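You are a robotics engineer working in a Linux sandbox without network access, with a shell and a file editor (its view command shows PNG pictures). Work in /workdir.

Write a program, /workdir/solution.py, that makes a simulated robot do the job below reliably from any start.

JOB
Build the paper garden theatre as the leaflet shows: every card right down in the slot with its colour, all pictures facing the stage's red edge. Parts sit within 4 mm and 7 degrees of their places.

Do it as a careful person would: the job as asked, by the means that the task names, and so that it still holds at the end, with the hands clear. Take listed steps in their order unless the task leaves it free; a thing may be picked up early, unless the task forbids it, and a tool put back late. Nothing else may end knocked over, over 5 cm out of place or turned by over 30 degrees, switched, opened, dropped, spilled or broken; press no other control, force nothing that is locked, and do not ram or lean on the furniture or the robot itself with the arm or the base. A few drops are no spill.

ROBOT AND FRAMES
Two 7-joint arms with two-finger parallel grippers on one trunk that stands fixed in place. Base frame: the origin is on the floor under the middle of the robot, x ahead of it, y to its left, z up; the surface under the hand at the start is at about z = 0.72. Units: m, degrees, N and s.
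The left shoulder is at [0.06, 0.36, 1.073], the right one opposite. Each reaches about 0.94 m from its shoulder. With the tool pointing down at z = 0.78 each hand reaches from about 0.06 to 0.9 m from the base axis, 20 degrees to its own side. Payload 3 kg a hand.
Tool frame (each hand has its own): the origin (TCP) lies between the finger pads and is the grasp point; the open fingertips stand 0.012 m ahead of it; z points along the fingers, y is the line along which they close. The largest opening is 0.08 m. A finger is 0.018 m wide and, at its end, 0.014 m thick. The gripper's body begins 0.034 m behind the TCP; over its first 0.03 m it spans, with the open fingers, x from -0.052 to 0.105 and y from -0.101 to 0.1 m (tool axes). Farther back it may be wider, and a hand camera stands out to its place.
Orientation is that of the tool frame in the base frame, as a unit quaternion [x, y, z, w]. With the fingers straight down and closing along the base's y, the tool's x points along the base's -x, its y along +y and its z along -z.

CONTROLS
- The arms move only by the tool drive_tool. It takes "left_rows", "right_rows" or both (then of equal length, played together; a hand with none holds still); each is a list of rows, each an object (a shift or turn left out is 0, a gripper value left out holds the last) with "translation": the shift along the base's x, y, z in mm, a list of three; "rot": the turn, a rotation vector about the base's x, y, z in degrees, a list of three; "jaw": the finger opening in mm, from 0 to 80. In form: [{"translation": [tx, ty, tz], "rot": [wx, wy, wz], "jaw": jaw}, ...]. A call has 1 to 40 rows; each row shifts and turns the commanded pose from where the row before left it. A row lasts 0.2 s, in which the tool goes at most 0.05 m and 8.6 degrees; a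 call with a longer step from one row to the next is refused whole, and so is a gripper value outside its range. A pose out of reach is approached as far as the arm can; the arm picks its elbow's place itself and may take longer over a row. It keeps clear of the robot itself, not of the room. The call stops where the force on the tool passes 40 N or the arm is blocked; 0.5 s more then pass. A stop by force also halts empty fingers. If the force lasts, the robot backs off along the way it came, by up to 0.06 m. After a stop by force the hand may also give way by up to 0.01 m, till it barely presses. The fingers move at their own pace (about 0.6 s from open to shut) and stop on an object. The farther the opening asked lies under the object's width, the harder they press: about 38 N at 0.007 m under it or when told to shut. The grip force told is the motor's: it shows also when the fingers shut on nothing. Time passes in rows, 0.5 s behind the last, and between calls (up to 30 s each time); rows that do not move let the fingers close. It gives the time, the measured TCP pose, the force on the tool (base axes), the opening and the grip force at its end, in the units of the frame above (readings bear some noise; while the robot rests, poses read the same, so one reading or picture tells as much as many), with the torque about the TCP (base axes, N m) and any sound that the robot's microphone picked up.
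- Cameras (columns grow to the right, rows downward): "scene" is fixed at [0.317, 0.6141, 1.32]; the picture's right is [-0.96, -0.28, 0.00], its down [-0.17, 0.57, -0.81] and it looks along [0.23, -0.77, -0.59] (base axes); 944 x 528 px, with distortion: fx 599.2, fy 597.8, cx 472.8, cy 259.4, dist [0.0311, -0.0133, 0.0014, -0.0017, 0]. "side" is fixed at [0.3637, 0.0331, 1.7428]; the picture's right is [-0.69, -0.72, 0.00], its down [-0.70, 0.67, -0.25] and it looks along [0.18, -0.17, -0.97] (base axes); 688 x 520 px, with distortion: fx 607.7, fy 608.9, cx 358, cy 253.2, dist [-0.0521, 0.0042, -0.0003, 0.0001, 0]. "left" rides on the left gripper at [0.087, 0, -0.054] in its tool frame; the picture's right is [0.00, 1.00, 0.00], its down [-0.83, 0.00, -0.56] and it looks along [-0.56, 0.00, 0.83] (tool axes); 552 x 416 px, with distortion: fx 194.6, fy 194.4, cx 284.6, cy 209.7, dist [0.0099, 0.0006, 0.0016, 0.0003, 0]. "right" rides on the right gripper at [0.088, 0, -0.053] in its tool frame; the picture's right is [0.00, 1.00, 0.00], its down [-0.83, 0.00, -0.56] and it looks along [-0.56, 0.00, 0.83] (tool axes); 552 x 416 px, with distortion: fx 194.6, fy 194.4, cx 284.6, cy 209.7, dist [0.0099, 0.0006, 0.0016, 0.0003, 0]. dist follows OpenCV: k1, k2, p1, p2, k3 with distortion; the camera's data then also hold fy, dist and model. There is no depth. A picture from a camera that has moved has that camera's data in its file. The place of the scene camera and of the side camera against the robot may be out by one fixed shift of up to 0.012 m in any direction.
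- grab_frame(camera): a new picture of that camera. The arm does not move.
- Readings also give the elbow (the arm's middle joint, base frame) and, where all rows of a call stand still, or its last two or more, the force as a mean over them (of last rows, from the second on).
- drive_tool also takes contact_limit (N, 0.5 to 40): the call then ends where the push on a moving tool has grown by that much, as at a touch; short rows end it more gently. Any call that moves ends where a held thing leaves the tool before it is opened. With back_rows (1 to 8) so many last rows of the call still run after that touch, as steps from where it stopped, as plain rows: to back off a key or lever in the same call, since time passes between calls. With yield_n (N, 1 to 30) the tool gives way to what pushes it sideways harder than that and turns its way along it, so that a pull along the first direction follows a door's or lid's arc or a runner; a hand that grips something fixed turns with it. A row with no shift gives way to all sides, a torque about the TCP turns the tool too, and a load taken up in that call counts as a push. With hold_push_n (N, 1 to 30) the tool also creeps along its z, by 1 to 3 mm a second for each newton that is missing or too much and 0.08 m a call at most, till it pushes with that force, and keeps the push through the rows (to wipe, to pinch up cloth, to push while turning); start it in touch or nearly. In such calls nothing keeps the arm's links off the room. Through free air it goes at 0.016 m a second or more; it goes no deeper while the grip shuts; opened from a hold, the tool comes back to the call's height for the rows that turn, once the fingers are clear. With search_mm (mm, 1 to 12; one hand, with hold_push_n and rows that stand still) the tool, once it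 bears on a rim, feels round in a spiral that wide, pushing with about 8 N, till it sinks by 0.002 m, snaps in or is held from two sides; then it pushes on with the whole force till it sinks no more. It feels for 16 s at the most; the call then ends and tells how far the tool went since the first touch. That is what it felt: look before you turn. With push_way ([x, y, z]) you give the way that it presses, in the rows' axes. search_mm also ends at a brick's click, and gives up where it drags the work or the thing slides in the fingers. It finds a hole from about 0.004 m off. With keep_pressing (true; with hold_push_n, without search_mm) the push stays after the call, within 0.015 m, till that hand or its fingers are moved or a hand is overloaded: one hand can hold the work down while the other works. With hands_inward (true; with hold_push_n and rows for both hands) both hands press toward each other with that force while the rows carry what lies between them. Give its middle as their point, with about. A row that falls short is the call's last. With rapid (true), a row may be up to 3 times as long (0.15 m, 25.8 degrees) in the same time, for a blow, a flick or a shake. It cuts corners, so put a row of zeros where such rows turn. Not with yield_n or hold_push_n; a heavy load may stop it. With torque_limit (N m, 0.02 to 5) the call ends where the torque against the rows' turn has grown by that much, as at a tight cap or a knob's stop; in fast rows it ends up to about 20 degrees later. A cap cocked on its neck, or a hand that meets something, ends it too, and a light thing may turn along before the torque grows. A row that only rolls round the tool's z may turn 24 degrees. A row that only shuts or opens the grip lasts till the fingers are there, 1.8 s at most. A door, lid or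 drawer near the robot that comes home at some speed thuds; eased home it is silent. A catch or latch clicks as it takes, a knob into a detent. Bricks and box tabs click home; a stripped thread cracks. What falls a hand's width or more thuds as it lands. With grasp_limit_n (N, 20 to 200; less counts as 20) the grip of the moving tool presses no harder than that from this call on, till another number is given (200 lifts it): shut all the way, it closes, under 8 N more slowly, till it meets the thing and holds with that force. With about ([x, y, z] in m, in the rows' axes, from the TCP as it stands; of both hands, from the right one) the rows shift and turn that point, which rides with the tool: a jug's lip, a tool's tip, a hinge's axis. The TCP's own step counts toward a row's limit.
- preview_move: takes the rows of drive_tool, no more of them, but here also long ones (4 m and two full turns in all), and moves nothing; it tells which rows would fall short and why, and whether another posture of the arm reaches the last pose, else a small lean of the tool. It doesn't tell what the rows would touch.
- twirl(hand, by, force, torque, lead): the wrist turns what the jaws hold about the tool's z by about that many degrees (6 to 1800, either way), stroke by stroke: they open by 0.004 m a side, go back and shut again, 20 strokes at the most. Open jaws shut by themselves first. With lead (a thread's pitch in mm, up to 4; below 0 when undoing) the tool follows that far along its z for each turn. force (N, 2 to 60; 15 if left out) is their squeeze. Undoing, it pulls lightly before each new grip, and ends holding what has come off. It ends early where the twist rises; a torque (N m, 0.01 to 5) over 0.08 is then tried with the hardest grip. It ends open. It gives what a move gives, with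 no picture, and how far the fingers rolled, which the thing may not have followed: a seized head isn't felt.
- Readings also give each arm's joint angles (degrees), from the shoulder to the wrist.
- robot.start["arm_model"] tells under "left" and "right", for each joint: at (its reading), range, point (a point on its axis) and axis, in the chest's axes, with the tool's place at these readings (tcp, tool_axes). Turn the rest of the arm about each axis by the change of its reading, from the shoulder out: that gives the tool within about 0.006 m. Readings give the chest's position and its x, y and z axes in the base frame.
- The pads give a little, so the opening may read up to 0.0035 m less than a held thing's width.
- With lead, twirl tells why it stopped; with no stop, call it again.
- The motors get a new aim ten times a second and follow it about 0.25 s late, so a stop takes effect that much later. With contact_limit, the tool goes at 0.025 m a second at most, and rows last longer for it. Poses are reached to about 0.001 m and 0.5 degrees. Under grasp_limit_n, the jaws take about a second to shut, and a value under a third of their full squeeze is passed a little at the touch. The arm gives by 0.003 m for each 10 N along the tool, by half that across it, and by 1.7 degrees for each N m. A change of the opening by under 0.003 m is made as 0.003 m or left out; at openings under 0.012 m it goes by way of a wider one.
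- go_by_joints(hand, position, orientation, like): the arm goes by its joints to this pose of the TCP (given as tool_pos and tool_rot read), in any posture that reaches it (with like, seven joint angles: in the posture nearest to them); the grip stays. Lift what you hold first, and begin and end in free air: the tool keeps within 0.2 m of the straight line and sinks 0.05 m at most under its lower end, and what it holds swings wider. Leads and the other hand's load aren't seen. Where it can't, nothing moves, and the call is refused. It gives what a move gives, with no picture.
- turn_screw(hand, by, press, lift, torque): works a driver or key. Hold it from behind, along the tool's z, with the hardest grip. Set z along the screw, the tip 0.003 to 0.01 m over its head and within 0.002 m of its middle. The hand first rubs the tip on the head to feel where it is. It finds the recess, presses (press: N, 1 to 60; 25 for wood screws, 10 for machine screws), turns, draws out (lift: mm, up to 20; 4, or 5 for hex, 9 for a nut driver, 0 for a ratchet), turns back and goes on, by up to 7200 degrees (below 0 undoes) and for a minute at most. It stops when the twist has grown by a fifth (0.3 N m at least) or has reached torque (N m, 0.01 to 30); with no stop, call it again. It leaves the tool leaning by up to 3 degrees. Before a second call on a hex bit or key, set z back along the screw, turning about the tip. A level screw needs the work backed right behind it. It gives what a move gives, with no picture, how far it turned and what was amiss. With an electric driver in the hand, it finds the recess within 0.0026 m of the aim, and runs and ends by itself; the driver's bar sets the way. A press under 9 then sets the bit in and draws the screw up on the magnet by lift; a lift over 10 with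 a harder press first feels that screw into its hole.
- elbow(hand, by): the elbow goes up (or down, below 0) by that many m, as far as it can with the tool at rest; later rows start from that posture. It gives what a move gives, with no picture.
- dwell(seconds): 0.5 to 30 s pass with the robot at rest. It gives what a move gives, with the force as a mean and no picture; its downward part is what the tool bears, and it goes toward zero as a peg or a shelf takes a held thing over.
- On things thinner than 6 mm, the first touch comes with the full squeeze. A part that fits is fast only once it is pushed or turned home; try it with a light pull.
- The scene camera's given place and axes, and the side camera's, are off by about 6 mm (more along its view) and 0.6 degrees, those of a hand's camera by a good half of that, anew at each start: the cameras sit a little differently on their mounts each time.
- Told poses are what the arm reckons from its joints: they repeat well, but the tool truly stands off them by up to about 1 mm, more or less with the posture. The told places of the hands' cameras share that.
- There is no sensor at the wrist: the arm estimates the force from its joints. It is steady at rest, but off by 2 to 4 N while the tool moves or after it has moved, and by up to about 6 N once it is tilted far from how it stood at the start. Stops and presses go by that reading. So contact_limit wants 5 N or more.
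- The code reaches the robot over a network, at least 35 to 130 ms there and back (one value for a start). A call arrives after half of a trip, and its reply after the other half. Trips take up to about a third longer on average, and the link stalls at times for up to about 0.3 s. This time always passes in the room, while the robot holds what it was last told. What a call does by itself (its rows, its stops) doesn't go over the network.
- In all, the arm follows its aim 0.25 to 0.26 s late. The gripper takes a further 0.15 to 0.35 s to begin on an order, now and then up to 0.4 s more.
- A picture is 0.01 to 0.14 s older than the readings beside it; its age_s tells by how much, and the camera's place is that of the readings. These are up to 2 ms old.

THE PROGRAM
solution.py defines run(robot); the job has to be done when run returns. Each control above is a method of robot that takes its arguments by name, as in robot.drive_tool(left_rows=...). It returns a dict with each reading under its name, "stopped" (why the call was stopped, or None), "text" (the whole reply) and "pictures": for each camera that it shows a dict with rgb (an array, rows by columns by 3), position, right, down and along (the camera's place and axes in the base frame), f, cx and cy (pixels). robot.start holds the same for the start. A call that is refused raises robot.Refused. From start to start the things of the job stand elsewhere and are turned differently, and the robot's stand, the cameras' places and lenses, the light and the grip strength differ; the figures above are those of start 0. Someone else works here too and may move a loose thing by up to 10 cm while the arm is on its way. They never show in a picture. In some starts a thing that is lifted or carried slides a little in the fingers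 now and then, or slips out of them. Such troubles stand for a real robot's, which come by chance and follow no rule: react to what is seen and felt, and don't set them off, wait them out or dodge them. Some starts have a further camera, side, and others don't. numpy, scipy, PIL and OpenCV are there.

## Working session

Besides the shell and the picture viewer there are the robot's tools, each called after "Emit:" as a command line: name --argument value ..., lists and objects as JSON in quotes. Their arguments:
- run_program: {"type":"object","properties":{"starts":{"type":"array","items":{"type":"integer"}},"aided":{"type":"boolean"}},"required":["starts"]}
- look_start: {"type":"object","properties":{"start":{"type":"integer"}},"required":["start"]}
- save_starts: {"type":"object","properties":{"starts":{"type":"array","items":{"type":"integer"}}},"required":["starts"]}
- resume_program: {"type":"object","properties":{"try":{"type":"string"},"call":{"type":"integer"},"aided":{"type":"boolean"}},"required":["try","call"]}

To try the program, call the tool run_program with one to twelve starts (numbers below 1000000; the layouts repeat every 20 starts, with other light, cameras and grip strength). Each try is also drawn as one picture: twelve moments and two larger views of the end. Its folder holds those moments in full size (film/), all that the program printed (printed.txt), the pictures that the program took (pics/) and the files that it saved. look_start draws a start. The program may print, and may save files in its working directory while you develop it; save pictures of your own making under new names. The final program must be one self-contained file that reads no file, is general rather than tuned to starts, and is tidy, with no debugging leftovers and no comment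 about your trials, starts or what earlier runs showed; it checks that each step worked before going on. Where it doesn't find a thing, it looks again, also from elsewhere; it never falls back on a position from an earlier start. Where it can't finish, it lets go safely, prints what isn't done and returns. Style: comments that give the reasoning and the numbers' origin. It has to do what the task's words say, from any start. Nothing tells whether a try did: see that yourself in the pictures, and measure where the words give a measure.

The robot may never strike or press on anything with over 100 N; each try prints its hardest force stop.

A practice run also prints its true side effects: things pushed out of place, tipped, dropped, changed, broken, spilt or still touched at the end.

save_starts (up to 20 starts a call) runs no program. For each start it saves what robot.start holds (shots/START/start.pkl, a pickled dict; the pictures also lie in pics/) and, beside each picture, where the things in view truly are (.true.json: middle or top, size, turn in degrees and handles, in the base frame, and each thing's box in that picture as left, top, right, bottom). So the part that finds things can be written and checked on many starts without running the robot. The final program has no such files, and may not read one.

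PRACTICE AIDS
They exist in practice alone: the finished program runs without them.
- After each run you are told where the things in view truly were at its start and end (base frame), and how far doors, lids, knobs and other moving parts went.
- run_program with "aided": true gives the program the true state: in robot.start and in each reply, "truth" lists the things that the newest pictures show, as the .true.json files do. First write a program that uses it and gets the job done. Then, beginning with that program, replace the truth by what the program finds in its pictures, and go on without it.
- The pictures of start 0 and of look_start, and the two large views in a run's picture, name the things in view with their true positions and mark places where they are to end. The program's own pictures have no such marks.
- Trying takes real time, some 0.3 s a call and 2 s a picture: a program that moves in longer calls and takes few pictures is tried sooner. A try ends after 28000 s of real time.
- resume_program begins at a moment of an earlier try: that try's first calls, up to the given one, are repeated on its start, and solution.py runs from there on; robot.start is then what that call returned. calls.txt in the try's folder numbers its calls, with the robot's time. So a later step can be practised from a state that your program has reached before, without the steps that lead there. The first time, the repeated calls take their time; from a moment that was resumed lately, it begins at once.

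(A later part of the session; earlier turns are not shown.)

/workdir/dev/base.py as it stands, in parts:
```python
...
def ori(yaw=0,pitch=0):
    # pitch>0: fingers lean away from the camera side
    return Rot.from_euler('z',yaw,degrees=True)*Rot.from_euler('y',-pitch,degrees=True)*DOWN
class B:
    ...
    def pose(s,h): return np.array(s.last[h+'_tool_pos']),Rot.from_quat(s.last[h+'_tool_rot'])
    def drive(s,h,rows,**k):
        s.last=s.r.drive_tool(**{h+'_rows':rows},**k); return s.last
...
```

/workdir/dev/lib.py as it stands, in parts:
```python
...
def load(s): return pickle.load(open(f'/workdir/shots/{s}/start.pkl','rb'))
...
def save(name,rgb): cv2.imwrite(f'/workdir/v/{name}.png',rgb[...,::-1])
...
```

View /workdir/runs/006_start17/film.png

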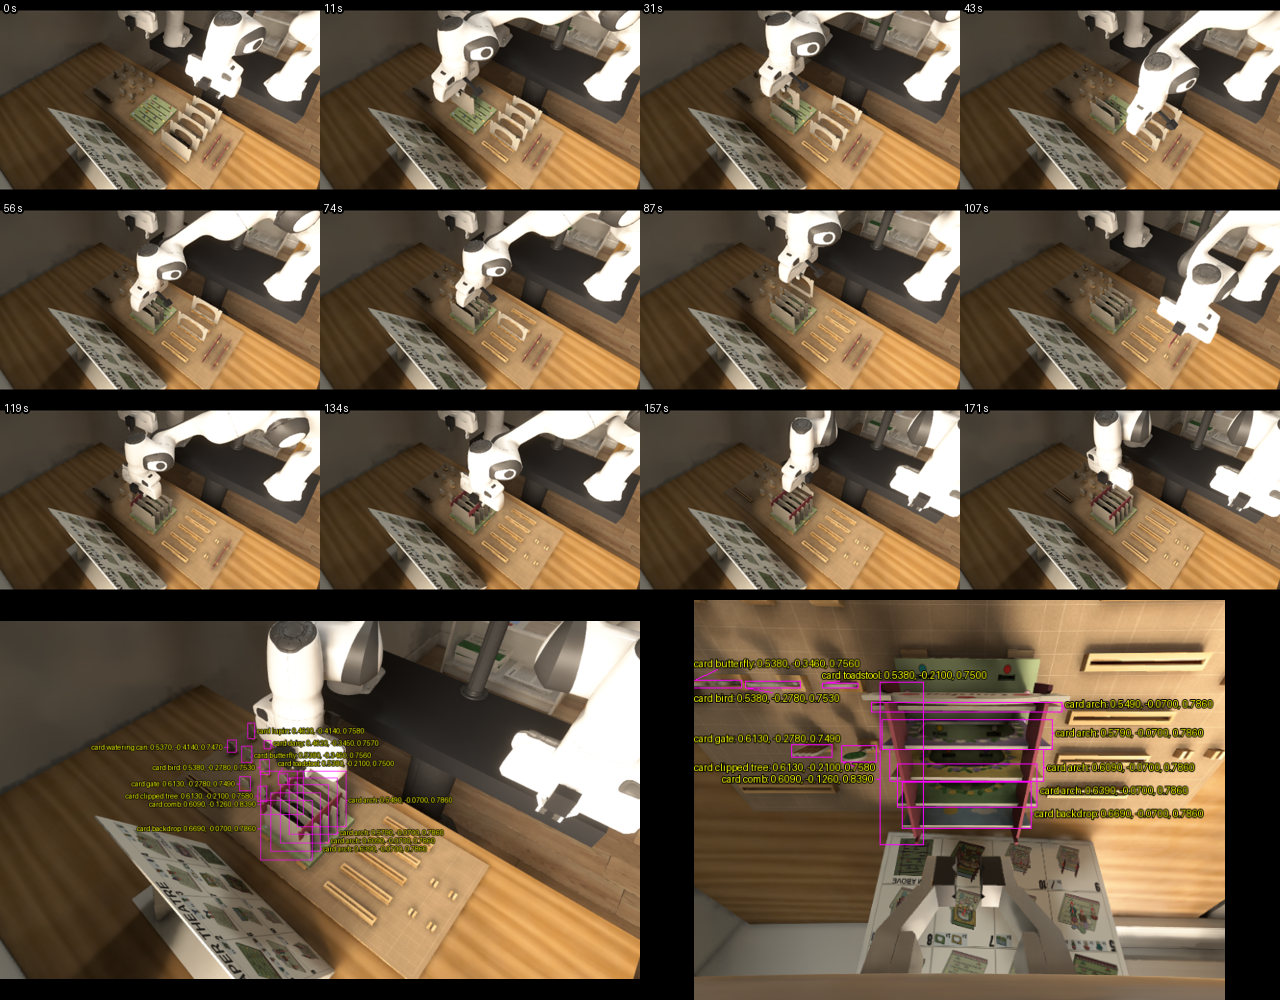

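```bash
cd /workdir; cat > dev/common.py <<'EOF'
def tr(b,name,near):
    T=[t for t in (b.last.get('truth') or []) if name in t['name']]
    if not T: return None
    return min(T,key=lambda t:np.linalg.norm(np.array(t['centre'])-near))
LOG=open('log.txt','w')
def P(*a): print(*a,file=LOG,flush=True)
def rows(b,h,p,R,step):
    p0,R0=b.pose(h); d=np.array(p)-p0; w=(R*R0.inv()).as_rotvec(degrees=True)
    n=int(max(1,np.ceil(np.linalg.norm(d)/step),np.ceil(np.linalg.norm(w)/8)))
    return [{'translation':(d*1000/n).tolist(),'rot':(w/n).tolist()} for i in range(n)]
def mv(b,h,p,R,step=0.04,still=0,jaw=None,**k):
    rr=rows(b,h,p,R,step)
    if jaw is not None: rr[0]['jaw']=jaw
    r=b.drive(h,rr+[{}]*still,**k); q,Q=b.pose(h)
    if np.linalg.norm(q-p)>0.004 and 'contact_limit' not in k or (Q*R.inv()).magnitude()>0.02: P('SHORT',h,np.array(p),(q-p)*1000,np.degrees((Q*R.inv()).magnitude()),r['stopped'],r[h+'_joint angles'])
    return r
def stretch(h,p,R):
    S=np.array([0.06,0.36 if h=='left' else -0.36,1.073]); z=R.apply([0,0,1]); F=np.array(p)-0.207*z-S
    a=F@z; r=np.linalg.norm(F-a*z); return np.hypot(a,r-0.088)
MOUNT=np.array([0.0875,0,-0.0535])
def snap(b,h,name):
    r=b.r.grab_frame(camera=h); p=dict(r['pictures'][h]); p['truth']=r.get('truth')
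    for g in ('left','right'): p[g+'_hand']=(b.last[g+'_tool_pos'],b.last[g+'_tool_rot'],b.last[g+'_grip_width'],b.last[g+'_joint angles'])
    pickle.dump(p,open(name+'.pkl','wb'))
def camto(b,h,c,R,**k): return mv(b,h,np.array(c)-R.apply(MOUNT),R,**k)
def show(b,name,h):
    p,_=b.pose(h); t=tr(b,name,p); r=b.last
    P(name,h,'p',p*1000,t and (t['centre'],t['yaw'],t['tilt'],t['foot_top_z']),'w',r[h+'_grip_width'],r[h+'_gripper_force'],'F',r[h+'_wrist_force'],r['stopped'],r.get('sound'))
    return t
def park(b,h):
    sg=1 if h=='left' else -1; p,R=b.pose(h); mv(b,h,[p[0],p[1],max(p[2],0.97)],R); mv(b,h,[0.45,0.42*sg,1.05],ori(0))
EOF
cat > dev/e5.py <<'EOF'
def calib(b,h,S):
    sh=np.array([0.06,0.36 if h=='left' else -0.36,0]); d=S-sh; d[2]=0; d/=np.linalg.norm(d); y0=np.degrees(np.arctan2(d[1],d[0]))
    c=S+[-0.01,0,0.87]
    while stretch(h,c,ori(0))>0.68: c=c-d*0.005
    mv(b,h,c+[0,0,0.1],ori(y0),jaw=80)
    for i,(dy,pi,off,dz) in enumerate(((0,0,0,0),(-90,0,0,0),(0,0,0,0),(90,0,0,0),(0,30,-0.08,0.0),(0,-25,-0.07,0.02),(45,0,-0.05,0.07),(-45,0,-0.05,0.07))):
        mv(b,h,c+d*off+[0,0,dz],ori(y0+dy,pi),still=2); snap(b,h,f'cal_{h}{i}'); P(h,i,b.last[h+'_joint angles'])
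    b.drive(h,[{'jaw':0}]); snap(b,h,f'cal_{h}8'); b.drive(h,[{'jaw':80}])
def run(robot):
    b=B(robot); np.set_printoptions(precision=2)
    o=np.array(tr(b,'rose',0)['centre'])-[0.465,-0.26,0.756]; o[2]=0; o=np.round(o/0.05)*0.05
    S=np.array([0.610,-0.12,0.0])+o
    park(b,'left'); park(b,'right')
    h='right'
    camto(b,h,[0.5,-0.15,1.15],ori(0,-15),still=2); snap(b,h,'over')
    calib(b,h,S)
    k=0
    for x in (-0.24,-0.16,-0.08):
        for y in (-0.16,-0.30)[::1 if k%4==0 else -1]:
            camto(b,h,S+[x,y,0.885],ori(0,10),still=2); snap(b,h,f'scanr{k}'); k+=1
    park(b,h)
    h='left'; calib(b,h,S); k=0
    for x,y,yaw in ((-0.26,0.2,0),(-0.15,0.2,0),(-0.04,0.2,0),(-0.03,0.47,-90),(-0.16,0.42,-45)):
        camto(b,h,S+[x,y,0.96],ori(yaw,10),still=2); snap(b,h,f'scanl{k}'); k+=1
    park(b,h)
    for name,src,d in (('bird',(0.54,-0.328,0.771),(45,-17)),('gate',(0.615,-0.328,0.762),(-45,0)),('tulip',(0.465,-0.328,0.777),(-15,-36)),('can',(0.54,-0.464,0.759),(-78,-50))):
        dst=S+[d[0]/1000,d[1]/1000,src[2]+0.004]; src=o+src; h='right'; R=ori(90)
        if stretch(h,dst,R)>0.71: continue
        Rw=ori(0,35); c=np.array([dst[0]-0.26,S[1],0.83]); pw=c-Rw.apply(MOUNT)
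        if name=='bird': mv(b,'left',pw+[-0.03,0,0.12],Rw)
        pv=robot.preview_move(left_rows=rows(b,'left',pw,Rw,1)); P({k:v for k,v in pv.items() if k!='truth'})
        mv(b,'left',pw,Rw); P(b.last['left_joint angles'])
        mv(b,h,src+[-0.06,0,0.09],R,jaw=18,still=2); snap(b,h,'pre0_'+name); mv(b,h,src+[0,0,0.04],R,still=2); snap(b,h,'pre1_'+name)
        mv(b,h,src,R); b.drive(h,[{'jaw':0}]); mv(b,h,src+[0,0,0.08],R); mv(b,h,dst+[0,0,0.08],R); mv(b,h,dst+[0,0,0.022],R,still=2); show(b,name,h)
        if b.last['right_grip_width']<0.001: mv(b,h,dst+[0,0,0.1],R); continue
        snap(b,h,'own_'+name); snap(b,'left','watch_'+name)
        mv(b,h,dst+[0,0,0.016],R);mv(b,h,dst-[0,0,0.004],R,step=0.002,contact_limit=6); show(b,name,h); b.drive(h,[{'jaw':12}]); mv(b,h,dst+[0,0,0.08],R,still=2); snap(b,'left','seat_'+name)
    pv=robot.preview_move(right_rows=rows(b,'right',[1.2,-0.3,0.9],ori(0),1)); P({k:v for k,v in pv.items() if k!='truth'})
EOF
cat dev/base.py dev/common.py dev/e5.py > solution.py
```

```text
(no output)
```

Emit:
run_program --starts '[3,8,29,41,54]' --aided true

```text
start 3: the program ran to its end; ended at 178 s after 146 calls; force stops 1, the hardest at 47 N; side effects: none; picture: runs/007_start3/film.png
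truly, at the start (base frame, m): card rose middle [0.615, -0.31, 0.756], turned -90.0 degrees; card tulip middle [0.615, -0.378, 0.757], turned -90.0 degrees; card daisy middle [0.615, -0.446, 0.757], turned -90.0 degrees; card lupin middle [0.615, -0.514, 0.758], turned -90.0 degrees; card toadstool middle [0.69, -0.31, 0.75], turned -90.0 degrees; card bird middle [0.69, -0.378, 0.753], turned -90.0 degrees; card butterfly middle [0.69, -0.446, 0.756], turned -90.0 degrees; card watering can middle [0.69, -0.514, 0.747], turned -90.0 degrees; card clipped tree middle [0.765, -0.31, 0.758], turned -90.0 degrees; card gate middle [0.765, -0.378, 0.749], turned -90.0 degrees; card backdrop middle [0.842, 0.03, 0.782], turned -90.0 degrees; card arch middle [0.668, 0.03, 0.782], turned -90.0 degrees; card arch middle [0.784, 0.03, 0.782], turned -90.0 degrees; card arch middle [0.61, 0.03, 0.782], turned -90.0 degrees; card arch middle [0.726, 0.03, 0.782], turned -90.0 degrees; card comb middle [0.73, 0.145, 0.742], turned 0.0 degrees
truly, at the end (base frame, m): card rose middle [0.615, -0.31, 0.756], turned -90.0 degrees; card tulip middle [0.745, -0.206, 0.761], turned -90.0 degrees; card daisy middle [0.615, -0.445, 0.757], turned -90.0 degrees; card lupin middle [0.615, -0.514, 0.758], turned -90.0 degrees; card toadstool middle [0.69, -0.31, 0.75], turned -90.0 degrees; card bird middle [0.805, -0.186, 0.757], turned -90.0 degrees; card butterfly middle [0.69, -0.446, 0.756], turned -90.0 degrees; card watering can middle [0.682, -0.22, 0.751], turned -90.0 degrees; card clipped tree middle [0.765, -0.31, 0.758], turned -90.0 degrees; card gate middle [0.715, -0.169, 0.753], turned -90.0 degrees; card backdrop middle [0.842, 0.03, 0.782], turned -90.0 degrees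; card arch middle [0.668, 0.03, 0.782], turned -90.0 degrees; card arch middle [0.784, 0.03, 0.782], turned -90.0 degrees; card arch middle [0.61, 0.03, 0.782], turned -90.0 degrees; card arch middle [0.726, 0.03, 0.782], turned -90.0 degrees; card comb middle [0.73, 0.145, 0.742], turned 0.0 degrees

start 8: the program ran to its end; ended at 176 s after 146 calls; force stops 1, the hardest at 42 N; side effects: none; picture: runs/007_start8/film.png
truly, at the start (base frame, m): card rose middle [0.415, -0.31, 0.756], turned -90.0 degrees; card tulip middle [0.415, -0.378, 0.757], turned -90.0 degrees; card daisy middle [0.415, -0.446, 0.757], turned -90.0 degrees; card lupin middle [0.415, -0.514, 0.758], turned -90.0 degrees; card toadstool middle [0.49, -0.31, 0.75], turned -90.0 degrees; card bird middle [0.49, -0.378, 0.753], turned -90.0 degrees; card butterfly middle [0.49, -0.446, 0.756], turned -90.0 degrees; card watering can middle [0.49, -0.514, 0.747], turned -90.0 degrees; card clipped tree middle [0.565, -0.31, 0.758], turned -90.0 degrees; card gate middle [0.565, -0.378, 0.749], turned -90.0 degrees; card backdrop middle [0.642, 0.03, 0.782], turned -90.0 degrees; card arch middle [0.468, 0.03, 0.782], turned -90.0 degrees; card arch middle [0.584, 0.03, 0.782], turned -90.0 degrees; card arch middle [0.41, 0.03, 0.782], turned -90.0 degrees; card arch middle [0.526, 0.03, 0.782], turned -90.0 degrees; card comb middle [0.53, 0.145, 0.742], turned 0.0 degrees
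truly, at the end (base frame, m): card rose middle [0.415, -0.31, 0.756], turned -90.0 degrees; card tulip middle [0.546, -0.206, 0.761], turned -90.0 degrees; card daisy middle [0.415, -0.446, 0.757], turned -90.0 degrees; card lupin middle [0.415, -0.514, 0.758], turned -90.0 degrees; card toadstool middle [0.49, -0.31, 0.75], turned -90.0 degrees; card bird middle [0.606, -0.187, 0.757], turned -90.0 degrees; card butterfly middle [0.49, -0.446, 0.756], turned -90.0 degrees; card watering can middle [0.483, -0.219, 0.751], turned -90.0 degrees; card clipped tree middle [0.565, -0.31, 0.758], turned -90.0 degrees; card gate middle [0.516, -0.169, 0.753], turned -90.0 degrees; card backdrop middle [0.642, 0.03, 0.782], turned -90.0 degrees; card arch middle [0.468, 0.03, 0.782], turned -90.0 degrees; card arch middle [0.584, 0.03, 0.782], turned -90.0 degrees; card arch middle [0.41, 0.03, 0.782], turned -90.0 degrees; card arch middle [0.526, 0.03, 0.782], turned -90.0 degrees; card comb middle [0.53, 0.145, 0.742], turned 0.0 degrees

start 29: the program ran to its end; ended at 178 s after 146 calls; force stops 0; side effects: none; picture: runs/007_start29/film.png
truly, at the start (base frame, m): card rose middle [0.515, -0.36, 0.756], turned -90.0 degrees; card tulip middle [0.515, -0.428, 0.757], turned -90.0 degrees; card daisy middle [0.515, -0.496, 0.757], turned -90.0 degrees; card lupin middle [0.515, -0.564, 0.758], turned -90.0 degrees; card toadstool middle [0.59, -0.36, 0.75], turned -90.0 degrees; card bird middle [0.59, -0.428, 0.753], turned -90.0 degrees; card butterfly middle [0.59, -0.496, 0.756], turned -90.0 degrees; card watering can middle [0.59, -0.564, 0.747], turned -90.0 degrees; card clipped tree middle [0.665, -0.36, 0.758], turned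 -90.0 degrees; card gate middle [0.665, -0.428, 0.749], turned -90.0 degrees; card backdrop middle [0.742, -0.02, 0.782], turned -90.0 degrees; card arch middle [0.568, -0.02, 0.782], turned -90.0 degrees; card arch middle [0.684, -0.02, 0.782], turned -90.0 degrees; card arch middle [0.51, -0.02, 0.782], turned -90.0 degrees; card arch middle [0.626, -0.02, 0.782], turned -90.0 degrees; card comb middle [0.63, 0.095, 0.742], turned 0.0 degrees
truly, at the end (base frame, m): card rose middle [0.515, -0.36, 0.756], turned -90.0 degrees; card tulip middle [0.645, -0.256, 0.761], turned -90.0 degrees; card daisy middle [0.515, -0.496, 0.757], turned -90.0 degrees; card lupin middle [0.515, -0.564, 0.758], turned -90.0 degrees; card toadstool middle [0.59, -0.36, 0.75], turned -90.0 degrees; card bird middle [0.705, -0.236, 0.757], turned -90.0 degrees; card butterfly middle [0.59, -0.496, 0.756], turned -90.0 degrees; card watering can middle [0.582, -0.269, 0.751], turned -90.0 degrees; card clipped tree middle [0.665, -0.36, 0.758], turned -90.0 degrees; card gate middle [0.615, -0.22, 0.753], turned -90.0 degrees; card backdrop middle [0.742, -0.02, 0.782], turned -90.0 degrees; card arch middle [0.568, -0.02, 0.782], turned -90.0 degrees; card arch middle [0.684, -0.02, 0.782], turned -90.0 degrees; card arch middle [0.51, -0.02, 0.782], turned -90.0 degrees; card arch middle [0.626, -0.02, 0.782], turned -90.0 degrees; card comb middle [0.63, 0.095, 0.742], turned 0.0 degrees

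start 41: the program ran to its end; ended at 160 s after 127 calls; force stops 1, the hardest at 43 N; side effects: none; picture: runs/007_start41/film.png
truly, at the start (base frame, m): card rose middle [0.615, -0.16, 0.756], turned -90.0 degrees; card tulip middle [0.615, -0.228, 0.757], turned -90.0 degrees; card daisy middle [0.615, -0.296, 0.757], turned -90.0 degrees; card lupin middle [0.615, -0.364, 0.758], turned -90.0 degrees; card toadstool middle [0.69, -0.16, 0.75], turned -90.0 degrees; card bird middle [0.69, -0.228, 0.753], turned -90.0 degrees; card butterfly middle [0.69, -0.296, 0.756], turned -90.0 degrees; card watering can middle [0.69, -0.364, 0.747], turned -90.0 degrees; card clipped tree middle [0.765, -0.16, 0.758], turned -90.0 degrees; card gate middle [0.765, -0.228, 0.749], turned -90.0 degrees; card backdrop middle [0.842, 0.18, 0.782], turned -90.0 degrees; card arch middle [0.668, 0.18, 0.782], turned -90.0 degrees; card arch middle [0.784, 0.18, 0.782], turned -90.0 degrees; card arch middle [0.61, 0.18, 0.782], turned -90.0 degrees; card arch middle [0.726, 0.18, 0.782], turned -90.0 degrees; card comb middle [0.73, 0.295, 0.742], turned 0.0 degrees
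truly, at the end (base frame, m): card rose middle [0.615, -0.16, 0.756], turned -90.0 degrees; card tulip middle [0.745, -0.056, 0.761], turned -90.0 degrees; card daisy middle [0.615, -0.296, 0.757], turned -90.0 degrees; card lupin middle [0.615, -0.364, 0.758], turned -90.0 degrees; card toadstool middle [0.69, -0.16, 0.75], turned -90.0 degrees; card bird middle [0.69, -0.228, 0.753], turned -90.0 degrees; card butterfly middle [0.69, -0.296, 0.756], turned -90.0 degrees; card watering can middle [0.682, -0.07, 0.751], turned -90.0 degrees; card clipped tree middle [0.765, -0.16, 0.758], turned -90.0 degrees; card gate middle [0.715, -0.02, 0.753], turned -90.0 degrees; card backdrop middle [0.842, 0.18, 0.782], turned -90.0 degrees; card arch middle [0.668, 0.18, 0.782], turned -90.0 degrees; card arch middle [0.784, 0.18, 0.782], turned -90.0 degrees; card arch middle [0.61, 0.18, 0.782], turned -90.0 degrees; card arch middle [0.726, 0.18, 0.782], turned -90.0 degrees; card comb middle [0.73, 0.295, 0.742], turned 0.0 degrees

start 54: the program ran to its end; ended at 176 s after 146 calls; force stops 1, the hardest at 40 N; side effects: none; picture: runs/007_start54/film.png
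truly, at the start (base frame, m): card rose middle [0.415, -0.16, 0.756], turned -90.0 degrees; card tulip middle [0.415, -0.228, 0.757], turned -90.0 degrees; card daisy middle [0.415, -0.296, 0.757], turned -90.0 degrees; card lupin middle [0.415, -0.364, 0.758], turned -90.0 degrees; card toadstool middle [0.49, -0.16, 0.75], turned -90.0 degrees; card bird middle [0.49, -0.228, 0.753], turned -90.0 degrees; card butterfly middle [0.49, -0.296, 0.756], turned -90.0 degrees; card watering can middle [0.49, -0.364, 0.747], turned -90.0 degrees; card clipped tree middle [0.565, -0.16, 0.758], turned -90.0 degrees; card gate middle [0.565, -0.228, 0.749], turned -90.0 degrees; card backdrop middle [0.642, 0.18, 0.782], turned -90.0 degrees; card arch middle [0.468, 0.18, 0.782], turned -90.0 degrees; card arch middle [0.584, 0.18, 0.782], turned -90.0 degrees; card arch middle [0.41, 0.18, 0.782], turned -90.0 degrees; card arch middle [0.526, 0.18, 0.782], turned -90.0 degrees; card comb middle [0.53, 0.295, 0.742], turned 0.0 degrees
truly, at the end (base frame, m): card rose middle [0.415, -0.16, 0.756], turned -90.0 degrees; card tulip middle [0.545, -0.056, 0.761], turned -90.0 degrees; card daisy middle [0.415, -0.296, 0.757], turned -90.0 degrees; card lupin middle [0.415, -0.364, 0.758], turned -90.0 degrees; card toadstool middle [0.49, -0.16, 0.75], turned -90.0 degrees; card bird middle [0.605, -0.037, 0.757], turned -90.0 degrees; card butterfly middle [0.49, -0.296, 0.756], turned -90.0 degrees; card watering can middle [0.482, -0.07, 0.751], turned -90.0 degrees; card clipped tree middle [0.565, -0.16, 0.758], turned -90.0 degrees; card gate middle [0.515, -0.019, 0.753], turned -90.0 degrees; card backdrop middle [0.642, 0.18, 0.782], turned -90.0 degrees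; card arch middle [0.468, 0.18, 0.782], turned -90.0 degrees; card arch middle [0.584, 0.18, 0.782], turned -90.0 degrees; card arch middle [0.41, 0.18, 0.782], turned -90.0 degrees; card arch middle [0.526, 0.18, 0.782], turned -90.0 degrees; card comb middle [0.53, 0.295, 0.742], turned 0.0 degrees
```

```bash
cd /workdir; for s in 3 8 29 41 54; do echo == $s; grep SHORT runs/007_start$s/log.txt | cut -c1-330; done; grep -v SHORT runs/007_start8/log.txt | cut -c1-700 | head -24; tail -1 runs/007_start8/log.txt | cut -c1-1500
```

```text
== 3
SHORT right [ 0.55 -0.38  0.87] [125.9 158.5 -12.8] 2.04996701592564 stopped in row 4 (left hand): the force on the tool passed its limit at 47 N (the readings are from after the stop) (hand on the other arm); the commanded pose is now the measured one [-8.2, 34.0, 22.6, 107.1, -19.4, 42.8, -62.7]
== 8
SHORT right [ 0.36 -0.38  0.87] [129.6 162.1 -14. ] 1.988189988348449 stopped in row 4 (right hand): the force on the tool passed its limit at 42 N (the readings are from after the stop); the commanded pose is now the measured one [99.5, 37.0, -74.6, 142.6, 57.9, 43.3, -109.2]
== 29
== 41
SHORT right [ 0.55 -0.23  0.87] [126.4 154.8 -11.9] 2.3061475519379564 stopped in row 4 (left hand): the force on the tool passed its limit at 43 N (the readings are from after the stop) (hand on the other arm); the commanded pose is now the measured one [19.2, 39.1, 6.6, 94.6, -6.2, 46.9, -59.2]
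== 54
SHORT right [ 0.36 -0.23  0.87] [132.7 159.9 -12.4] 1.988189988348449 stopped in row 3 (left hand): the force on the tool passed its limit at 40 N (the readings are from after the stop) (hand on the other arm); the commanded pose is now the measured one [65.1, 19.1, -29.2, 132.9, 16.8, 31.7, -65.3]
right 0 [2.8, 16.0, 17.9, 132.1, -9.0, 33.2, 6.7]
right 1 [16.8, 15.1, 4.3, 132.5, -2.2, 32.4, 91.7]
right 2 [3.9, 15.7, 16.8, 132.5, -8.2, 32.5, 6.3]
right 3 [-12.4, 18.2, 32.6, 131.8, -17.6, 34.1, -77.5]
right 4 [-18.6, 12.4, 46.7, 161.6, 29.2, -23.3, -25.8]
right 5 [31.5, 14.1, -10.4, 126.9, 2.7, 64.1, -1.5]
right 6 [29.4, -0.5, -8.2, 140.8, -0.6, 39.8, -44.2]
right 7 [27.6, -0.7, -6.4, 141.1, -0.1, 39.5, 45.4]
left 0 [38.3, 44.4, 11.6, 83.3, -10.1, 53.3, 6.1]
left 1 [26.6, 47.5, 27.1, 83.0, -24.5, 55.2, -76.5]
left 2 [38.1, 44.3, 11.7, 83.6, -9.9, 52.9, 5.8]
left 3 [50.7, 44.0, -4.4, 83.1, 4.0, 53.3, 88.3]
left 4 [41.3, 28.1, 1.4, 124.7, -31.3, -3.1, 27.3]
left 5 [33.0, 48.2, 20.9, 72.9, -13.6, 86.9, 8.0]
left 6 [34.4, 30.0, 14.9, 97.2, -9.1, 53.7, 51.1]
left 7 [22.1, 32.6, 29.5, 97.0, -18.8, 55.2, -33.1]
{'stopped': None, 'text': 'every row is in reach', 'every row is in reach': '', 'pictures': {}}
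[-65.4, -60.5, 123.0, 113.0, 39.0, 20.1, 44.1]
bird right p [ 605. -187.  797.] ([0.606, -0.187, 0.779], -90.0, 0, [0.752, 0.807]) w 0.003 27.9 F [0.0, -0.4, -2.1] None None
bird right p [ 605.  -187.3  775. ] ([0.606, -0.187, 0.757], -90.0, 0, [0.73, 0.785]) w 0.003 28.0 F [-1.0, 1.0, 0.4] stopped in row 10 (right hand): the force on the tool changed by as much as was asked; the commanded pose now lies on the row's line, as far along as the tool got None
{'stopped': None, 'text': 'every row is in reach', 'every row is in reach': '', 'pictures': {}}
[-50.9, -59.6, 119.5, 121.4, 39.5, 21.8, 50.9]
gate right p [ 514.8 -170.1  788.3] ([0.516, -0.17, 0.775], -90.0, 0, [0.751, 0.798]) w 0.003 28.1 F [-2.2, -2.0, -1.5] None None
gate right p [ 515.2 -169.9  766.9] ([0.516, -0.169, 0.753], -90.0, 0, [0.73, 0.776]) w 0.003 28.1 F [-1.5, 0.2, 0.5] stopped in row 10 (right hand): the force on the tool changed by as much as was asked; the commanded pose now lies on the row's line, as far along as the tool got None
{'stopped': None, 'text': 'right hand would fall short: row 7, 8, 9, 10, 11, 12 (row 7: the arm is stretched; short by 0.041 m and 5.0 degrees; no clear posture reaches the last pose from here)', 'right hand would fall short': 'row 7, 8, 9, 10, 11, 12 (row 7: the arm is stretched; short by 0.041 m and 5.0 degrees; no clear posture reaches the last pose from here)', 'pictures': {}}
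```

View /workdir/runs/007_start8/film.png

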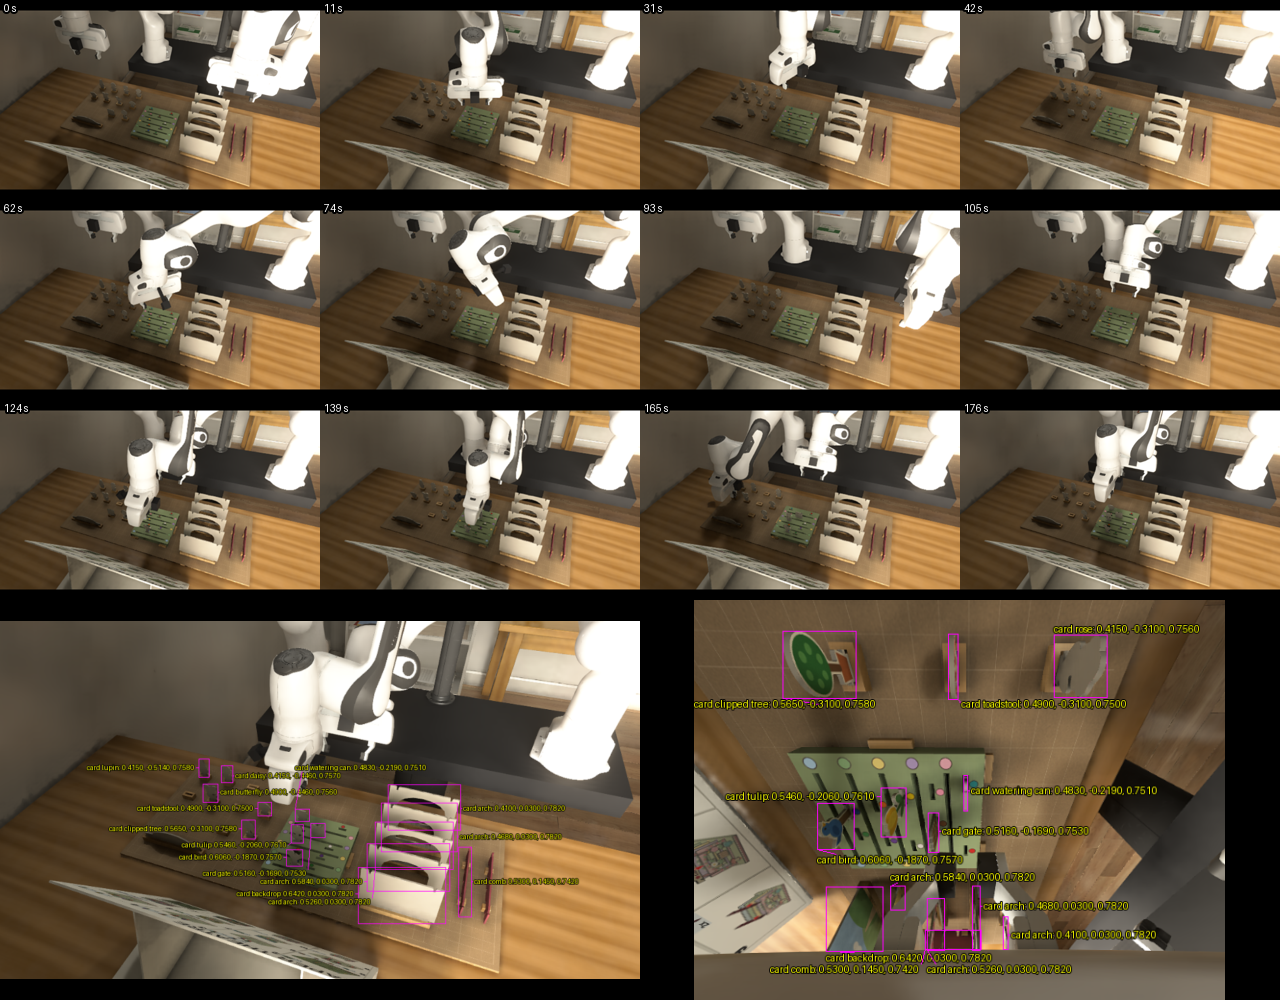

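```bash
cd /workdir; python3 - <<'EOF'
import sys; sys.path.insert(0,'dev')
from lib import *
L=lambda s,n:pickle.load(open(f'runs/007_start{s}/{n}.pkl','rb'))
ims=[L(s,n)['rgb'] for s,n in [(8,'watch_tulip'),(8,'own_tulip'),(8,'pre0_tulip'),(29,'watch_gate'),(3,'watch_bird'),(54,'scanr2'),(41,'scanl1'),(54,'over'),(3,'cal_right8')]]
save('a',np.vstack([np.hstack(ims[i:i+3]) for i in (0,3,6)]))
EOF
```

```text
(no output)
```

View /workdir/v/a.png

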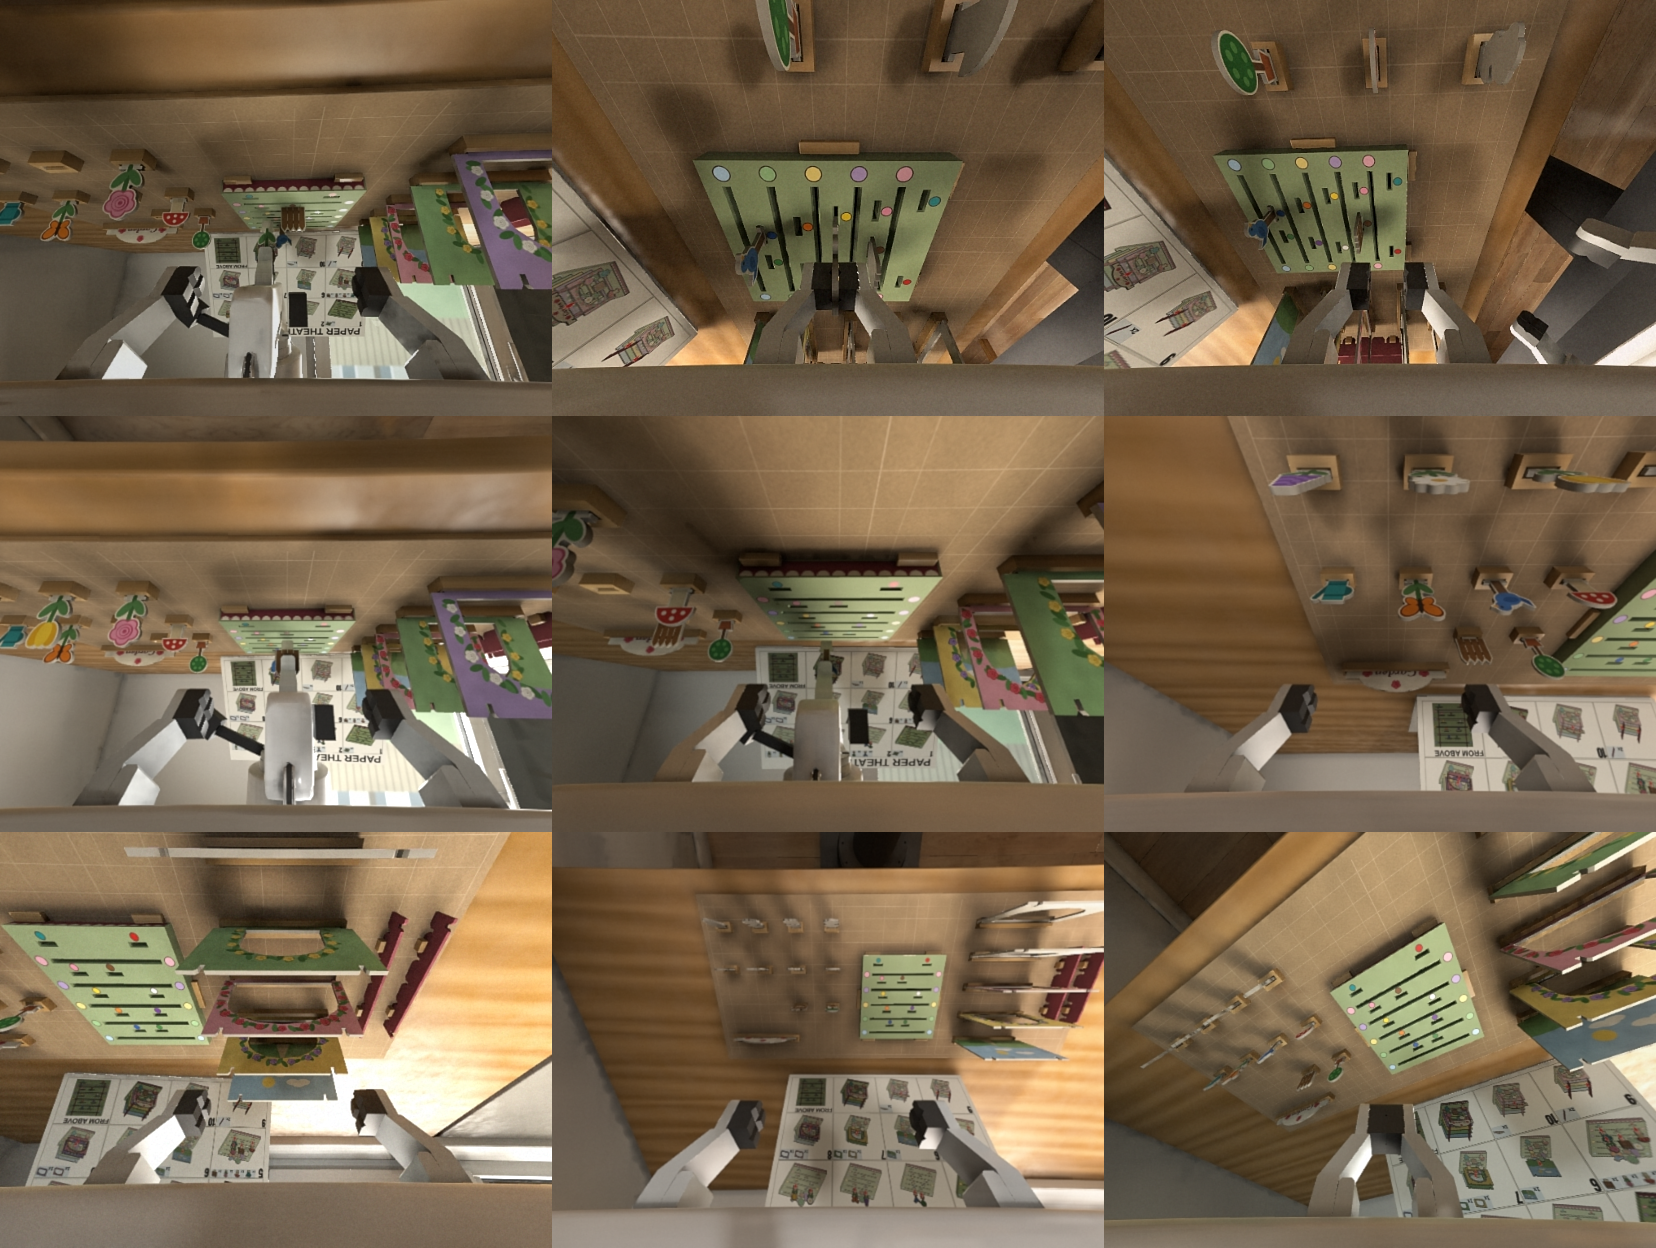

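```bash
mkdir -p /workdir/src; cd /workdir; python3 - <<'EOF'
import pickle,numpy as np
d=pickle.load(open('shots/0/start.pkl','rb'))
for h in ('left','right'): print(h,np.round(d['arm_model'][h]['range'],0).tolist(),np.round(d['arm_model'][h]['at'],1)); print(np.round(d['arm_model'][h]['point'],3).tolist()); print(np.round(d['arm_model'][h]['axis'],2).tolist(),d['arm_model'][h]['tcp'],d['arm_model'][h]['tool_axes'])
print([k for k in d]); print({k:v for k,v in d['pictures']['left'].items() if k!='rgb'})
EOF
cat > src/a_geom.py <<'EOF'
import itertools

import cv2
import numpy as np
from scipy.optimize import least_squares, linear_sum_assignment
from scipy.spatial.transform import Rotation

# ---------------------------------------------------------------------------
# Poses
# ---------------------------------------------------------------------------


def pose(position=(0, 0, 0), axes=None):
    out = np.eye(4)
    out[:3, 3] = position
    if axes is not None:
        out[:3, :3] = axes
    return out


def shift(x=0.0, y=0.0, z=0.0):
    return pose((x, y, z))


def turn(x=0.0, y=0.0, z=0.0):
    """A turn by a rotation vector in degrees."""
    return pose(axes=Rotation.from_rotvec((x, y, z), degrees=True).as_matrix())


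def inverse(a):
    return pose(-a[:3, :3].T @ a[:3, 3], a[:3, :3].T)


def place(a, points):
    return np.asarray(points, float) @ a[:3, :3].T + a[:3, 3]


def step(six):
    """Three shifts and three turns as a pose."""
    return shift(*six[:3]) @ turn(*six[3:])


def six_of(a):
    return np.r_[a[:3, 3], Rotation.from_matrix(a[:3, :3]).as_rotvec(degrees=True)]


def angle_between(a, b):
    return np.linalg.norm(six_of(inverse(a) @ b)[3:])


def unit(v):
    return v / np.maximum(np.linalg.norm(v, axis=-1, keepdims=True), 1e-9)


def grid(*ranges):
    return np.stack(np.meshgrid(*ranges, indexing="ij"), -1).reshape(-1, len(ranges))
EOF
```

```text
left [[-164.0, 164.0], [-99.0, 99.0], [-164.0, 164.0], [6.0, 174.0], [-164.0, 164.0], [-33.0, 179.0], [-209.0, 119.0]] [  8.   12.1   5.7 104.9  -1.3  63.   14.3]
[[0.06, 0.36, 0.0], [0.06, 0.36, 0.0], [0.126, 0.351, 0.309], [0.204, 0.331, 0.292], [0.572, 0.24, 0.191], [0.572, 0.24, 0.191], [0.658, 0.218, 0.084]]
[[0.0, 0.0, -1.0], [0.14, 0.99, 0.0], [-0.21, 0.03, -0.98], [0.24, 0.97, -0.02], [-0.86, 0.22, 0.45], [0.25, 0.97, -0.0], [0.0, 0.0, 1.0]] [0.6578, 0.2183, -0.016] [[-1.0, -0.0023, 0.0001], [-0.0023, 1.0, -0.0009], [-0.0001, -0.0009, -1.0]]
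right [[-164.0, 164.0], [-99.0, 99.0], [-164.0, 164.0], [6.0, 174.0], [-164.0, 164.0], [-33.0, 179.0], [-209.0, 119.0]] [-1.400e+00 -2.330e+01  2.200e+00  1.507e+02  1.100e+00  5.250e+01
 -1.000e-01]
[[0.06, -0.36, 0.0], [0.06, -0.36, 0.0], [-0.065, -0.357, 0.29], [0.011, -0.356, 0.323], [0.366, -0.354, 0.155], [0.366, -0.354, 0.155], [0.454, -0.354, 0.049]]
[[0.0, 0.0, 1.0], [0.03, 1.0, 0.0], [-0.4, 0.01, 0.92], [-0.01, 1.0, -0.02], [0.79, -0.0, -0.61], [0.0, 1.0, -0.0], [0.0, -0.0, -1.0]] [0.4544, -0.3545, -0.0514] [[-1.0, -0.0003, -0.0024], [-0.0003, 1.0, -0.0004], [0.0025, -0.0004, -1.0]]
['stopped', 'text', 'clock', 'left_tool_pos', 'left_tool_rot', 'left_wrist_force', 'left_wrist_torque', 'left_grip_width', 'left_gripper_force', 'left_joint angles', 'left_elbow', 'right_tool_pos', 'right_tool_rot', 'right_wrist_force', 'right_wrist_torque', 'right_grip_width', 'right_gripper_force', 'right_joint angles', 'right_elbow', 'chest position', 'chest axes', 'pictures', 'arm_model']
{'position': array([0.5719, 0.2184, 1.1104]), 'right': array([-0.0037,  1.    , -0.0022]), 'down': array([0.8263, 0.0044, 0.5634]), 'along': array([ 5.634e-01,  3.000e-04, -8.263e-01]), 'f': 194.6, 'cx': 284.6, 'cy': 209.7, 'fy': 194.4, 'dist': array([0.0099, 0.0006, 0.0016, 0.0003, 0.    ]), 'model': 'radial', 'age_s': 0.024}
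```

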